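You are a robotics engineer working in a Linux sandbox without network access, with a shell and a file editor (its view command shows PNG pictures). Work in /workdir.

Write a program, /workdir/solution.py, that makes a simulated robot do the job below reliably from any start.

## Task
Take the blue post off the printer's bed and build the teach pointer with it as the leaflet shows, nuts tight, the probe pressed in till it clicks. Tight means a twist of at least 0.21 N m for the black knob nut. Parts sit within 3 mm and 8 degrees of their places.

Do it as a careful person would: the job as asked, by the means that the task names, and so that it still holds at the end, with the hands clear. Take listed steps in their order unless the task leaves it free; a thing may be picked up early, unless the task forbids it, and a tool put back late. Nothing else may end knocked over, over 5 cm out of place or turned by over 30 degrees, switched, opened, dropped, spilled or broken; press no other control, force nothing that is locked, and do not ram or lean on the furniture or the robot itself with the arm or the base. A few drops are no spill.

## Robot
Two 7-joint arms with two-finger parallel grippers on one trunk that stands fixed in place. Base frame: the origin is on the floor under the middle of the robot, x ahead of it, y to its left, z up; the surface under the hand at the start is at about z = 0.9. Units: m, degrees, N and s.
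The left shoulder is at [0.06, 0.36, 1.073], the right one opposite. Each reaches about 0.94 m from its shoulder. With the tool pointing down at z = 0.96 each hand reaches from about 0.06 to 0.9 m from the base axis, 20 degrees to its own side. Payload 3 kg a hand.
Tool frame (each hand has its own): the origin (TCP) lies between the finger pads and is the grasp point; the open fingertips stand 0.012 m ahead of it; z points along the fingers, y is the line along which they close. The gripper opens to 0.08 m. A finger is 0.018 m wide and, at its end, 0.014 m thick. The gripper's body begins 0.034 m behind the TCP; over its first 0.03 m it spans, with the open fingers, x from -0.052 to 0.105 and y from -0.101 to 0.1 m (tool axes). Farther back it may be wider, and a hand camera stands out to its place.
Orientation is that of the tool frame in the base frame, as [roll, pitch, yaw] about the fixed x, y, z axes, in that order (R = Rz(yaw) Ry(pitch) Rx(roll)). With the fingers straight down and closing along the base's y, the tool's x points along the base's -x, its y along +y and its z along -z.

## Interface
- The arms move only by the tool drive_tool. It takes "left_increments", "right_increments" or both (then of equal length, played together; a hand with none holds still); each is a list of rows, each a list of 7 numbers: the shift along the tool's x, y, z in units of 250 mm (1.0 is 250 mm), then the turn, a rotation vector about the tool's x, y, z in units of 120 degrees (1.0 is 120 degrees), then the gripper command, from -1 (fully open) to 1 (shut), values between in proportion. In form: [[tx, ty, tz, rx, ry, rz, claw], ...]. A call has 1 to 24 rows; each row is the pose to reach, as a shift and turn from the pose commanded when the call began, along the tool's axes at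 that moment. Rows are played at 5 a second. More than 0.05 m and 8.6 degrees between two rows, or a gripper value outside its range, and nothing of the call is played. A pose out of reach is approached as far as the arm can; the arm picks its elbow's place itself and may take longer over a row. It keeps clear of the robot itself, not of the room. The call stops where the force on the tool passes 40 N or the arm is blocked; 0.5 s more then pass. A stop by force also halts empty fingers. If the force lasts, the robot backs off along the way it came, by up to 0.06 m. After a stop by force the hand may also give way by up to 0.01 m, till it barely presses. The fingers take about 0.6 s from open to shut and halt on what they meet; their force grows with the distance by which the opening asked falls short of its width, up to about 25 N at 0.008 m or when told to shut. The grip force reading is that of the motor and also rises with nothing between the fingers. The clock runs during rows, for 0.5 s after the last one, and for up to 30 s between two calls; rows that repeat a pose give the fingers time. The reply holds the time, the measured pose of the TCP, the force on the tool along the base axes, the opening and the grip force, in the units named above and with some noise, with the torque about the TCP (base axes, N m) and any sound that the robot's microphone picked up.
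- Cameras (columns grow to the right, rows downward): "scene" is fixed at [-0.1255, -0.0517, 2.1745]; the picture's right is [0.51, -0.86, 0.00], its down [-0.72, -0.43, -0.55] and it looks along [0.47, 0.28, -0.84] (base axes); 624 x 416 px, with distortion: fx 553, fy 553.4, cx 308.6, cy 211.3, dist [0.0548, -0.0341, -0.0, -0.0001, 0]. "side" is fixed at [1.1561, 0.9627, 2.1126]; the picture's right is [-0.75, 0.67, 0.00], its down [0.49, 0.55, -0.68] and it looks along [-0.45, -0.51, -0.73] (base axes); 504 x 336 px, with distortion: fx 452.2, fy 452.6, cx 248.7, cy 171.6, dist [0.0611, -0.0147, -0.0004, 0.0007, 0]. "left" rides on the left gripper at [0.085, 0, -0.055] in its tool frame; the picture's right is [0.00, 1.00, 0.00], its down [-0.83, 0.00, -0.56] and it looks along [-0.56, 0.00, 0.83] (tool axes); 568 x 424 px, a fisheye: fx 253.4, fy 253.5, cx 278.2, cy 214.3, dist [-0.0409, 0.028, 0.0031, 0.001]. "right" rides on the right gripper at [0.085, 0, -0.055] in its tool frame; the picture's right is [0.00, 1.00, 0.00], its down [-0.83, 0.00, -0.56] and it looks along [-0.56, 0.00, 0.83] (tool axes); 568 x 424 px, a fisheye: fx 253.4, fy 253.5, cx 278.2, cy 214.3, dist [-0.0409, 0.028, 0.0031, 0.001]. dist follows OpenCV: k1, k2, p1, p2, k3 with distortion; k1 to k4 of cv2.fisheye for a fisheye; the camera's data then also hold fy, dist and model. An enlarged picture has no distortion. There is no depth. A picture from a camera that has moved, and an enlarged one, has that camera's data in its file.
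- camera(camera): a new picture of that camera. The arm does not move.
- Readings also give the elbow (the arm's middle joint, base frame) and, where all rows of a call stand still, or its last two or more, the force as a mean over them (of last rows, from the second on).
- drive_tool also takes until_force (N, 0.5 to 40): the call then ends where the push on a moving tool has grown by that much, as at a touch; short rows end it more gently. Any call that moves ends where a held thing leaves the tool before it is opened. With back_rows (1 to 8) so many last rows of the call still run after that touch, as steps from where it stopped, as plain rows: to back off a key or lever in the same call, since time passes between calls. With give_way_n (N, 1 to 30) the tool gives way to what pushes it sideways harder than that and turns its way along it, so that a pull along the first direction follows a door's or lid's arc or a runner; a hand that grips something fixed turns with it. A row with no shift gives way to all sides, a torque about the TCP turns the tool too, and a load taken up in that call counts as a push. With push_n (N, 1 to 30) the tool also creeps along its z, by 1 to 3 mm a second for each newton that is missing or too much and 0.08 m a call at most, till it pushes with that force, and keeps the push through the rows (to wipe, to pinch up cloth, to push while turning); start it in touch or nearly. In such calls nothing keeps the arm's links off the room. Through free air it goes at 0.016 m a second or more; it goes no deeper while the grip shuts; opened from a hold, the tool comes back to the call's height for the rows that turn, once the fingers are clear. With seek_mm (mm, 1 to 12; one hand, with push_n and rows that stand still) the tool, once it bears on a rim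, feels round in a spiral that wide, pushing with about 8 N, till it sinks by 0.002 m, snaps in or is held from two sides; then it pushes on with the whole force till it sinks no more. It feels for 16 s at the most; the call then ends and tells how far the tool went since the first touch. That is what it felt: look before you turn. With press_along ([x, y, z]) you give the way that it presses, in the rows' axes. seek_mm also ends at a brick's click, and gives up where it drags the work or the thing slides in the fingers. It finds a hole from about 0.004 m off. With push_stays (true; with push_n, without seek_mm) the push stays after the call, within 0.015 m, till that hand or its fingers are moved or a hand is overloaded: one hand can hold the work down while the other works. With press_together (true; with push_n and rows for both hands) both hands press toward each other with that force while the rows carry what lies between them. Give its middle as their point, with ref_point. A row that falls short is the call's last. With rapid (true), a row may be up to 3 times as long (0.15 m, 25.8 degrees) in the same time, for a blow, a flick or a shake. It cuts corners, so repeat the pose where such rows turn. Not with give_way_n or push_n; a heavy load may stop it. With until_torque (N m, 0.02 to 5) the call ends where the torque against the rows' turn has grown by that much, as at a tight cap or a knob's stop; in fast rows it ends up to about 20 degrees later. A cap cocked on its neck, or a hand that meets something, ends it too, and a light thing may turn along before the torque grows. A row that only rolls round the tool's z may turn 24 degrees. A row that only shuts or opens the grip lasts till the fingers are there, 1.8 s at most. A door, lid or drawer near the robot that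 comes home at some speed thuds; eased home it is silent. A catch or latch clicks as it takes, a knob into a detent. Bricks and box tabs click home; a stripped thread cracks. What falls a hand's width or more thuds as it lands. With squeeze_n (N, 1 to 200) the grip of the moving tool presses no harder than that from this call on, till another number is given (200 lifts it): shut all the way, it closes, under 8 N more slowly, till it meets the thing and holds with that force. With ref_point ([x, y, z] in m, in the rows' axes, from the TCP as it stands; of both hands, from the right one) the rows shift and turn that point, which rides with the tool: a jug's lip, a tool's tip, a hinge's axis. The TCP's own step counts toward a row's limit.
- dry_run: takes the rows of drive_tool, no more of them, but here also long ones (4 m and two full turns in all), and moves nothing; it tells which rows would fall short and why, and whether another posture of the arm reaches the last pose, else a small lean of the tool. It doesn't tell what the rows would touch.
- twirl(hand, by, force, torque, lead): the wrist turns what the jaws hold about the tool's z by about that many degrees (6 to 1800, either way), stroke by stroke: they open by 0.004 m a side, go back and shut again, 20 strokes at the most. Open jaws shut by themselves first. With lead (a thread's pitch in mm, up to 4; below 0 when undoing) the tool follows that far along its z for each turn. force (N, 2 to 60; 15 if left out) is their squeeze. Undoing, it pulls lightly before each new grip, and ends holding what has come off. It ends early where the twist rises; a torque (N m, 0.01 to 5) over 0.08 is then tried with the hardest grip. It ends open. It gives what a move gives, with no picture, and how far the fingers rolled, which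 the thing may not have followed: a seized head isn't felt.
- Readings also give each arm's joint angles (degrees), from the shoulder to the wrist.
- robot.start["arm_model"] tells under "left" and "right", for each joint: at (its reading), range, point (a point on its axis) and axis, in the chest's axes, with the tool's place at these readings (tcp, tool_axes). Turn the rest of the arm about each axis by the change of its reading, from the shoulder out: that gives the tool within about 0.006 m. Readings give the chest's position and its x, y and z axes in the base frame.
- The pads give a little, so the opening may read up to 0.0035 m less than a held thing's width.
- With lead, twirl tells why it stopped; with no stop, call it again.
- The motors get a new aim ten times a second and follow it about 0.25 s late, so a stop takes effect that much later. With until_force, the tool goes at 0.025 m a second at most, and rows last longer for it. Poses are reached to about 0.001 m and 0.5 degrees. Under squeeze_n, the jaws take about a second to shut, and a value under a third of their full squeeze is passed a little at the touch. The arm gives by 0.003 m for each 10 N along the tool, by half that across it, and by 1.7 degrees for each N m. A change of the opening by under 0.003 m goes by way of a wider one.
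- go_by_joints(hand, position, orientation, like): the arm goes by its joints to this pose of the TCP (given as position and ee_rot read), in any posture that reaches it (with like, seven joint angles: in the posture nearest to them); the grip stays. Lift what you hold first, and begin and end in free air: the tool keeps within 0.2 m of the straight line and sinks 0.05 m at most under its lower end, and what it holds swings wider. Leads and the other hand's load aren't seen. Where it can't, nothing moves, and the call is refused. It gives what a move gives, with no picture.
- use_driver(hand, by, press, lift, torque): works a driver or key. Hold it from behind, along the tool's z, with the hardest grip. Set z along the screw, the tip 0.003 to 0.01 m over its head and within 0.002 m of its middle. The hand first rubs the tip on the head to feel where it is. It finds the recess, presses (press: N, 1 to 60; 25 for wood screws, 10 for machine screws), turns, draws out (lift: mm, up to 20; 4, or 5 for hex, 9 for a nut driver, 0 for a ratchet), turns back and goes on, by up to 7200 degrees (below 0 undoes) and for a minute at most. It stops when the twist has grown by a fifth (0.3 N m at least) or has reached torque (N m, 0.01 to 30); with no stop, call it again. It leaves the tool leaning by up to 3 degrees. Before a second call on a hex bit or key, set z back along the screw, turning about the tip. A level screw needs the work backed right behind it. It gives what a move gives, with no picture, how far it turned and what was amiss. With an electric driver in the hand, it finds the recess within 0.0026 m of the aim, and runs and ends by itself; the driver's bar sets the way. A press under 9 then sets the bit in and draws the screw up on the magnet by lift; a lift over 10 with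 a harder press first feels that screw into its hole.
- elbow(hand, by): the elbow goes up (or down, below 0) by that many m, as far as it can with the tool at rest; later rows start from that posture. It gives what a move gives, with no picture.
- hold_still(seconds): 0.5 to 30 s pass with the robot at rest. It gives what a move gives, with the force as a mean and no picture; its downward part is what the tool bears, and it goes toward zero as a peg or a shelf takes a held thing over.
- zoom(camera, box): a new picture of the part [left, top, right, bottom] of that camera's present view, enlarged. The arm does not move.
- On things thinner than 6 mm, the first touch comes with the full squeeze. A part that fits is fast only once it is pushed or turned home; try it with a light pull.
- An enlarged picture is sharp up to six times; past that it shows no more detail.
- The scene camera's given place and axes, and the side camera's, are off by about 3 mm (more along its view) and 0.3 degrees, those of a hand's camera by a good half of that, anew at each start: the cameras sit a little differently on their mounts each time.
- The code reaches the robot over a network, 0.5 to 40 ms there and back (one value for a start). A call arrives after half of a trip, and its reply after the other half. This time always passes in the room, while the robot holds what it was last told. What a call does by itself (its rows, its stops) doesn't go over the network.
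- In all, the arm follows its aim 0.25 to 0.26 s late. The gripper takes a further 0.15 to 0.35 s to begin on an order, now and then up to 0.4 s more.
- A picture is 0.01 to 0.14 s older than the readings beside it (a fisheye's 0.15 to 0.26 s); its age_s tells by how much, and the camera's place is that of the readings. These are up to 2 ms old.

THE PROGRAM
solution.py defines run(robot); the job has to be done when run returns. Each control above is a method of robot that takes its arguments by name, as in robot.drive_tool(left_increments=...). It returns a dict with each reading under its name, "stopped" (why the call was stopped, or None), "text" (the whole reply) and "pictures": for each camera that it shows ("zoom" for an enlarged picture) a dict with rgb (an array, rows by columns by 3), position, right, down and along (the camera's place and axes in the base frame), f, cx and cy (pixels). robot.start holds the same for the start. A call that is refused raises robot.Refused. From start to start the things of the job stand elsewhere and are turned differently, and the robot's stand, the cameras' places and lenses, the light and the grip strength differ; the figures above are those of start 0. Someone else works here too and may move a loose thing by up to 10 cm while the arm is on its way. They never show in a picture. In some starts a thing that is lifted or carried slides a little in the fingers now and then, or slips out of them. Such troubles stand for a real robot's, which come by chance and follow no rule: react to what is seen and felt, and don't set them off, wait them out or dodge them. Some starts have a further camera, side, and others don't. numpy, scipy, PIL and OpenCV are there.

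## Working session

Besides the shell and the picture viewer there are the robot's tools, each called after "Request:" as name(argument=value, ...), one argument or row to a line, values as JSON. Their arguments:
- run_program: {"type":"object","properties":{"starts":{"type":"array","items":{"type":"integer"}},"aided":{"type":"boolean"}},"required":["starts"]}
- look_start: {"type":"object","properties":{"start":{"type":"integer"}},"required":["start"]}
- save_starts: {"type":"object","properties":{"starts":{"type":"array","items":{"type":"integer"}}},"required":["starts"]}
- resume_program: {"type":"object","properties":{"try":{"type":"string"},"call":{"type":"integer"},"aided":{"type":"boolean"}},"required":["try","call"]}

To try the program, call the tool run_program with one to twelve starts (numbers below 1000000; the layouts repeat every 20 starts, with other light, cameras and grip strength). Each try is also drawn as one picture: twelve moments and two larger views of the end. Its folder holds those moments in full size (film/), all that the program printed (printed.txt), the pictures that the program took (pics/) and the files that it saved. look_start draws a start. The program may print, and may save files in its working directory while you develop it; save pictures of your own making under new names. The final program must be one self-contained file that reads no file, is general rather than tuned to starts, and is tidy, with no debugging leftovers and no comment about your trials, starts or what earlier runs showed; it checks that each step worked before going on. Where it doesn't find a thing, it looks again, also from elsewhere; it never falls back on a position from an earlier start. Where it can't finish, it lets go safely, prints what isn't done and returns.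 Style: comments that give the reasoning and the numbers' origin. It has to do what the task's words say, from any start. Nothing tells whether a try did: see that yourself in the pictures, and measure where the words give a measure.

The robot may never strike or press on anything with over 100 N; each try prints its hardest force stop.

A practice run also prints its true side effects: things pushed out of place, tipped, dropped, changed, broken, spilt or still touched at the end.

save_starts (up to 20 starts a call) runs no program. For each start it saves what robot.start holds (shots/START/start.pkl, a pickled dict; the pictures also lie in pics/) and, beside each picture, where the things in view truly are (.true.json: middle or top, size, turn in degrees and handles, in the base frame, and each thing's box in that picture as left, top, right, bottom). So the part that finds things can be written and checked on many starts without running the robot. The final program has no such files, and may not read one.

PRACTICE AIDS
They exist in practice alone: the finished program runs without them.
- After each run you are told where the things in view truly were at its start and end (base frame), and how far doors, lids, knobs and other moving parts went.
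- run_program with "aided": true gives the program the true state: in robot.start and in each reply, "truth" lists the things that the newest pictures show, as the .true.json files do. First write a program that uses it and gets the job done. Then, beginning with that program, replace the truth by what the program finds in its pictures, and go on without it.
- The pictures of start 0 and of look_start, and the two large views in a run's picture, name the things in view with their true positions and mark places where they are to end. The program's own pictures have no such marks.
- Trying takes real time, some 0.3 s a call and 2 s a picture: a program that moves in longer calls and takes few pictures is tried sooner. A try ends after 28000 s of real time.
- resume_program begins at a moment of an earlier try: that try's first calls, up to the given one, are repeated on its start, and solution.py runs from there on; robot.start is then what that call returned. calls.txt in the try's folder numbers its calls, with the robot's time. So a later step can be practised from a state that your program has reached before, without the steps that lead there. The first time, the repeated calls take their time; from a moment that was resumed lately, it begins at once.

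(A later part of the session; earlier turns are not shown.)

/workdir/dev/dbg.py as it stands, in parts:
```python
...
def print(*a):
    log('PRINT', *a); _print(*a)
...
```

View /tmp/ends56.png

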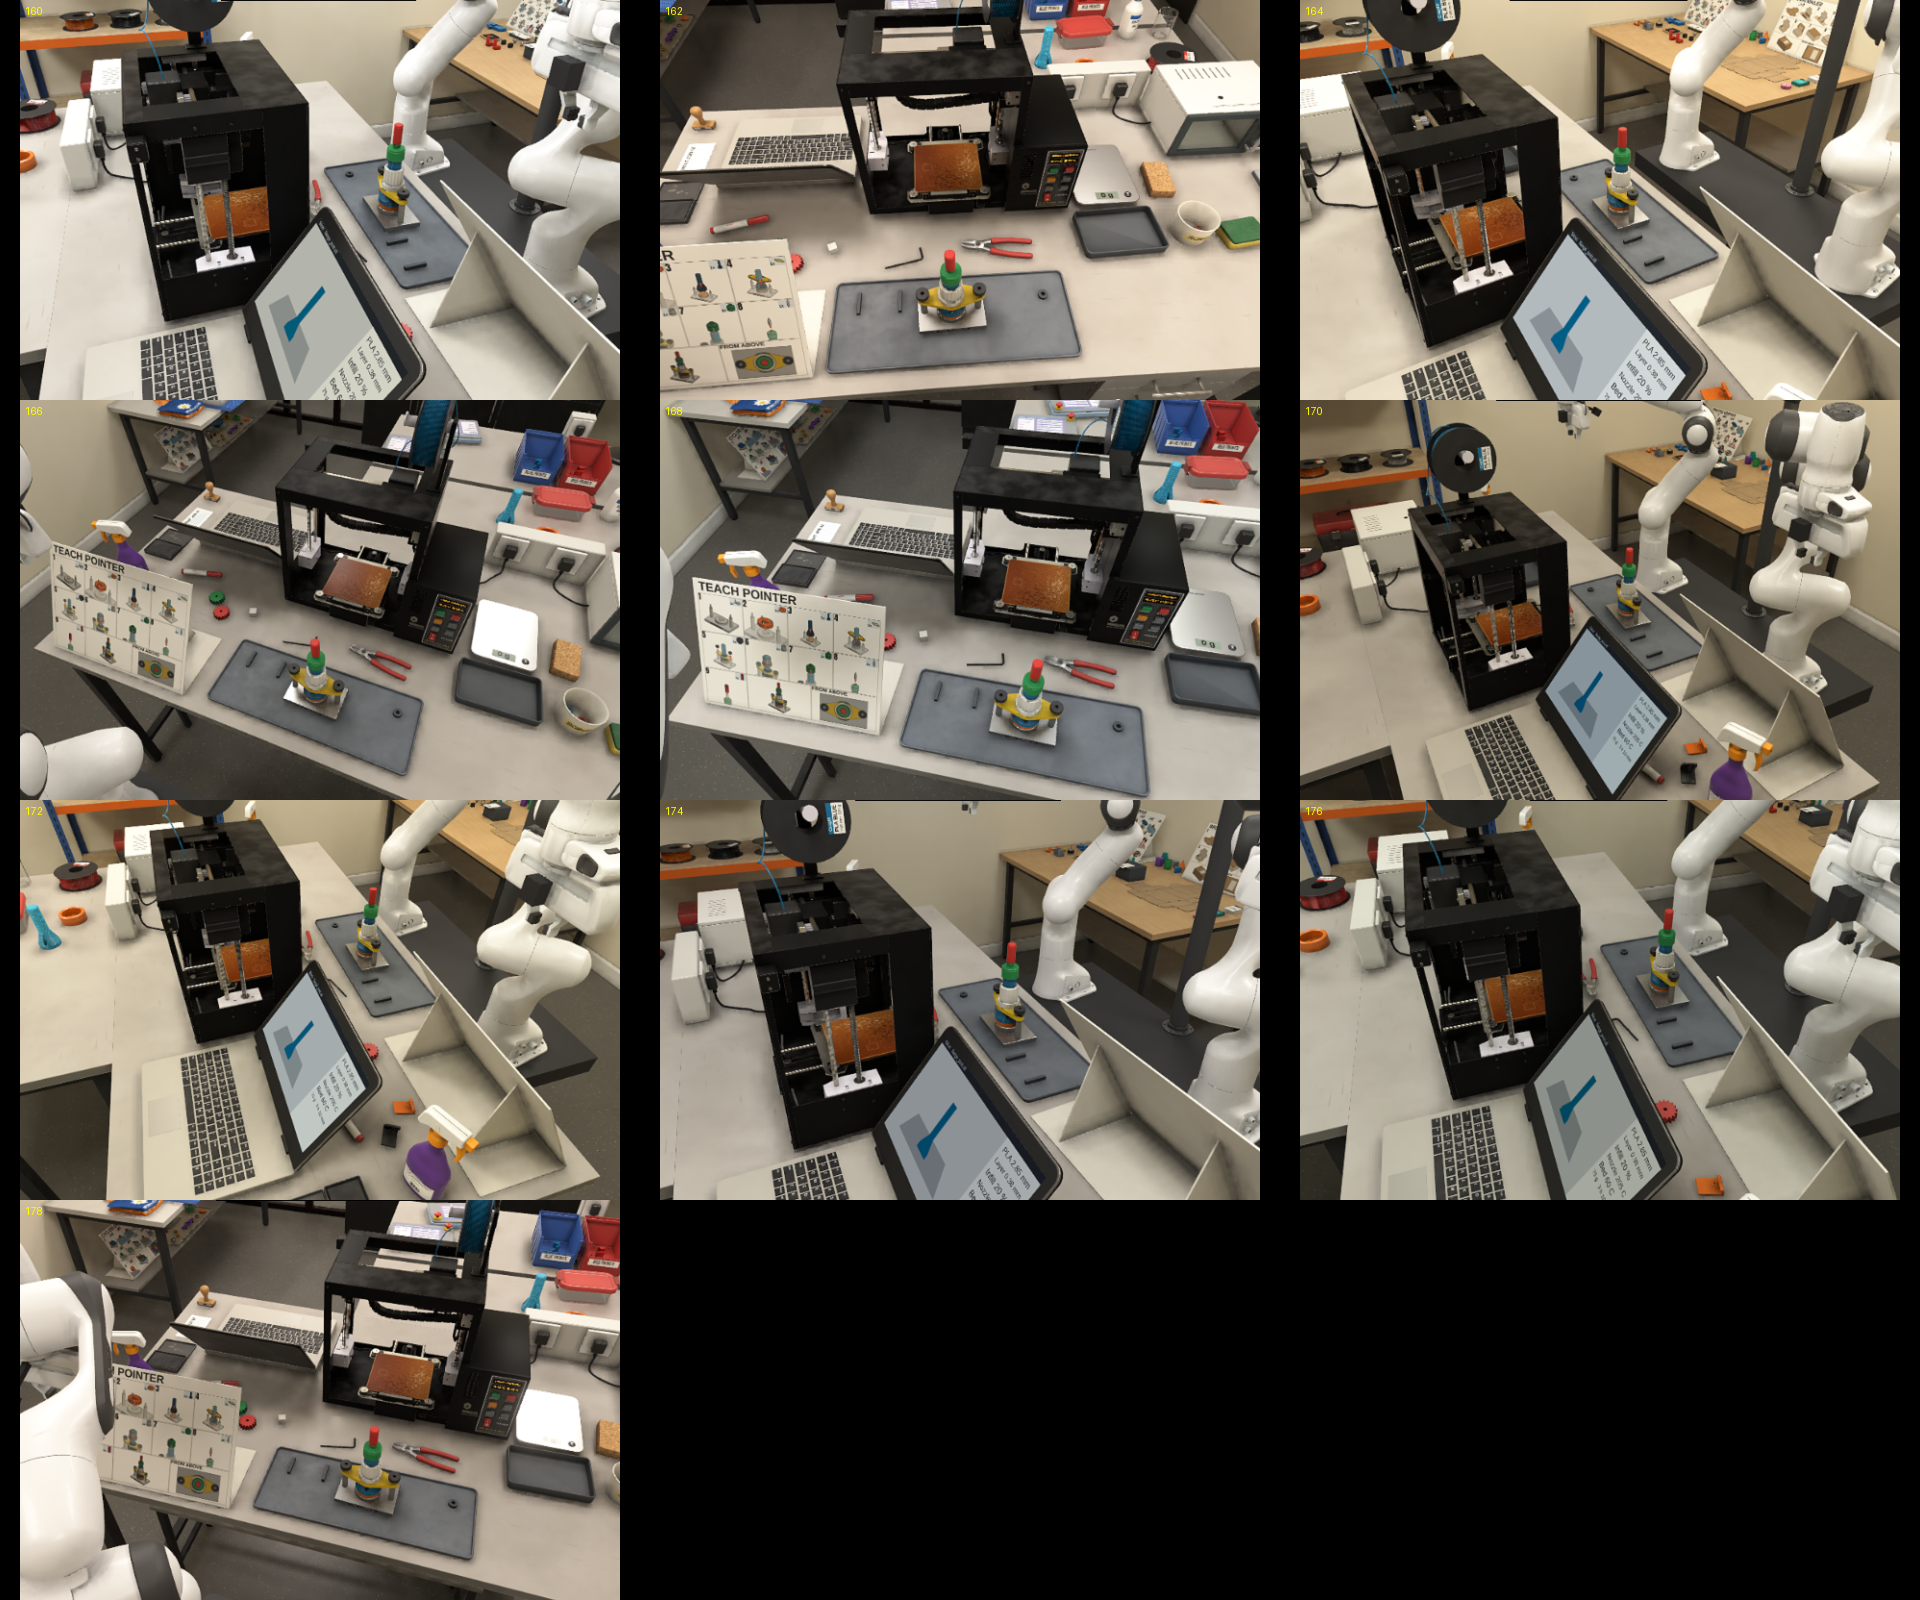

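View /tmp/last56.png

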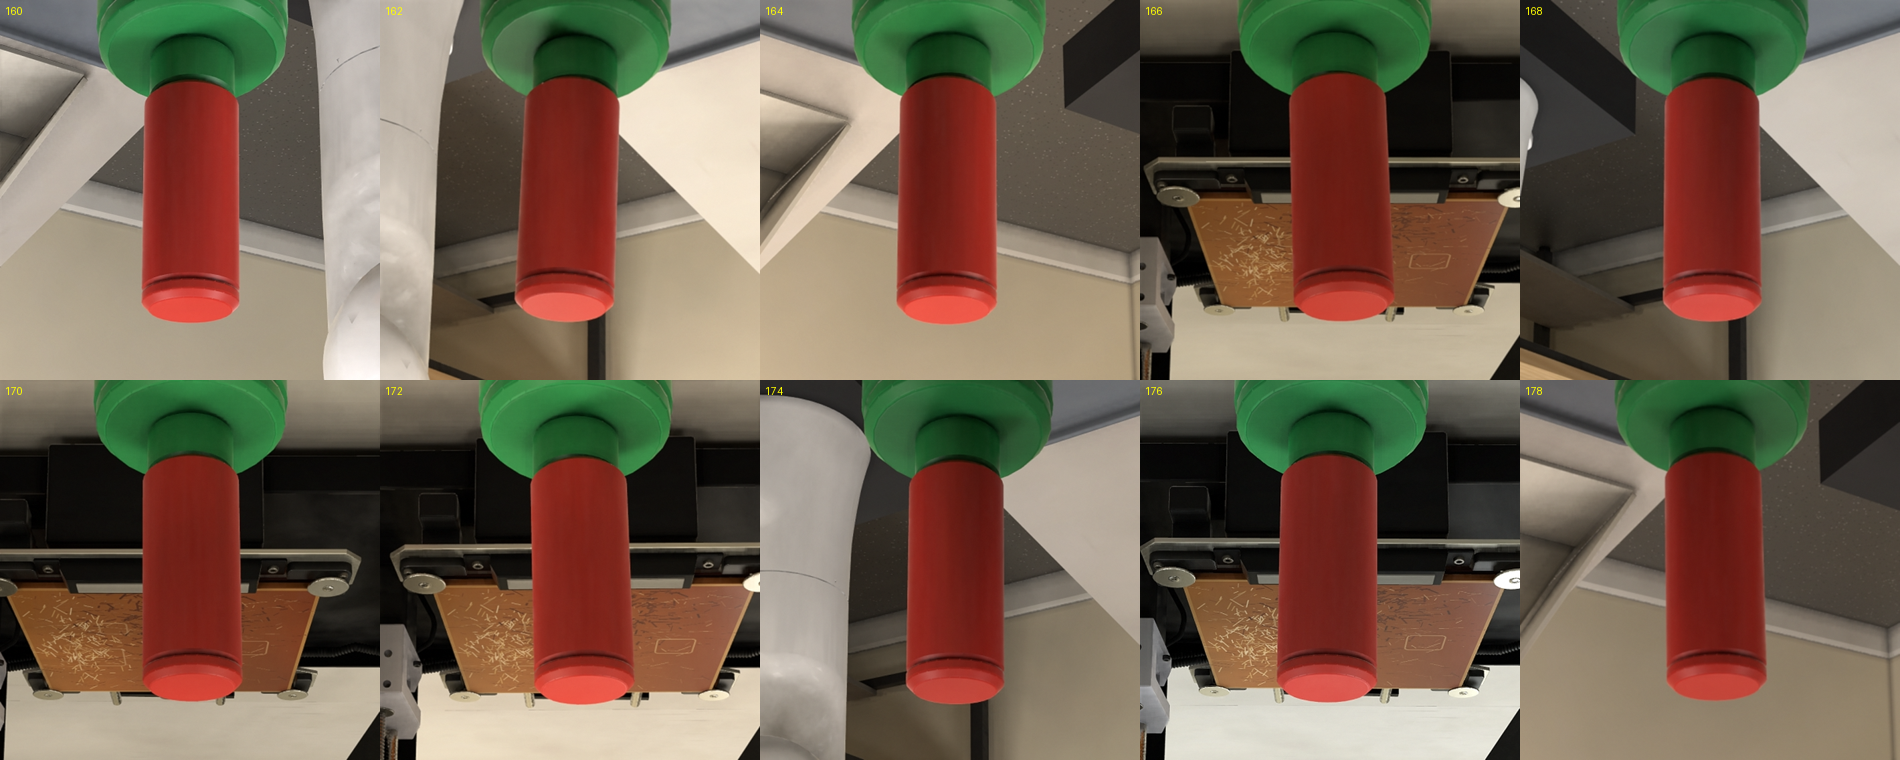

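```bash
cd /workdir && md5sum solution.py runs/056_start160/solution.py runs/055_start167/solution.py && grep -nE "^(import|from) " solution.py && echo '--- file access / debug / trial words:' && grep -nEi "\bopen\(|np\.load|np\.save|imread|imwrite|pickle|\blog\(|truth|\btrial|\bdebug|TODO|start [0-9]" solution.py; echo '--- prints:'; grep -n "print(" solution.py; python -c "import ast;ast.parse(open('solution.py').read());print('parses')"
```

```text
f00ffd751072e5853602a20823c55165  solution.py
f00ffd751072e5853602a20823c55165  runs/056_start160/solution.py
f00ffd751072e5853602a20823c55165  runs/055_start167/solution.py
12:import functools
13:import heapq
14:import itertools
15:import warnings
16:from collections import Counter, namedtuple
18:import cv2
19:import numpy as np
20:from scipy.spatial import cKDTree
21:from scipy.spatial.transform import Rotation
--- file access / debug / trial words:
491:        return np.minimum(2.5 * np.abs(np.log((grey + 5.0) / (around + 5.0))), 1)
595:        trials = change + np.eye(12)[free] * 1e-6
603:            moved = np.array([view.project(frame.nudged(t[:6])(in_frame(points)), mount.nudged(t[6:])) for t in trials])
1547:        light = np.log(sample(view.hsv, view.project(circles))[..., 2] + 0.01).mean(0)
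--- prints:
2241:        print(f'A nut is tightened to {nut.twist:.2f} N m.')
2254:            print('Trouble:', trouble)
2339:    print('Not done: ' + '; '.join(undone) if undone else 'The teach pointer is built.')
parses
```

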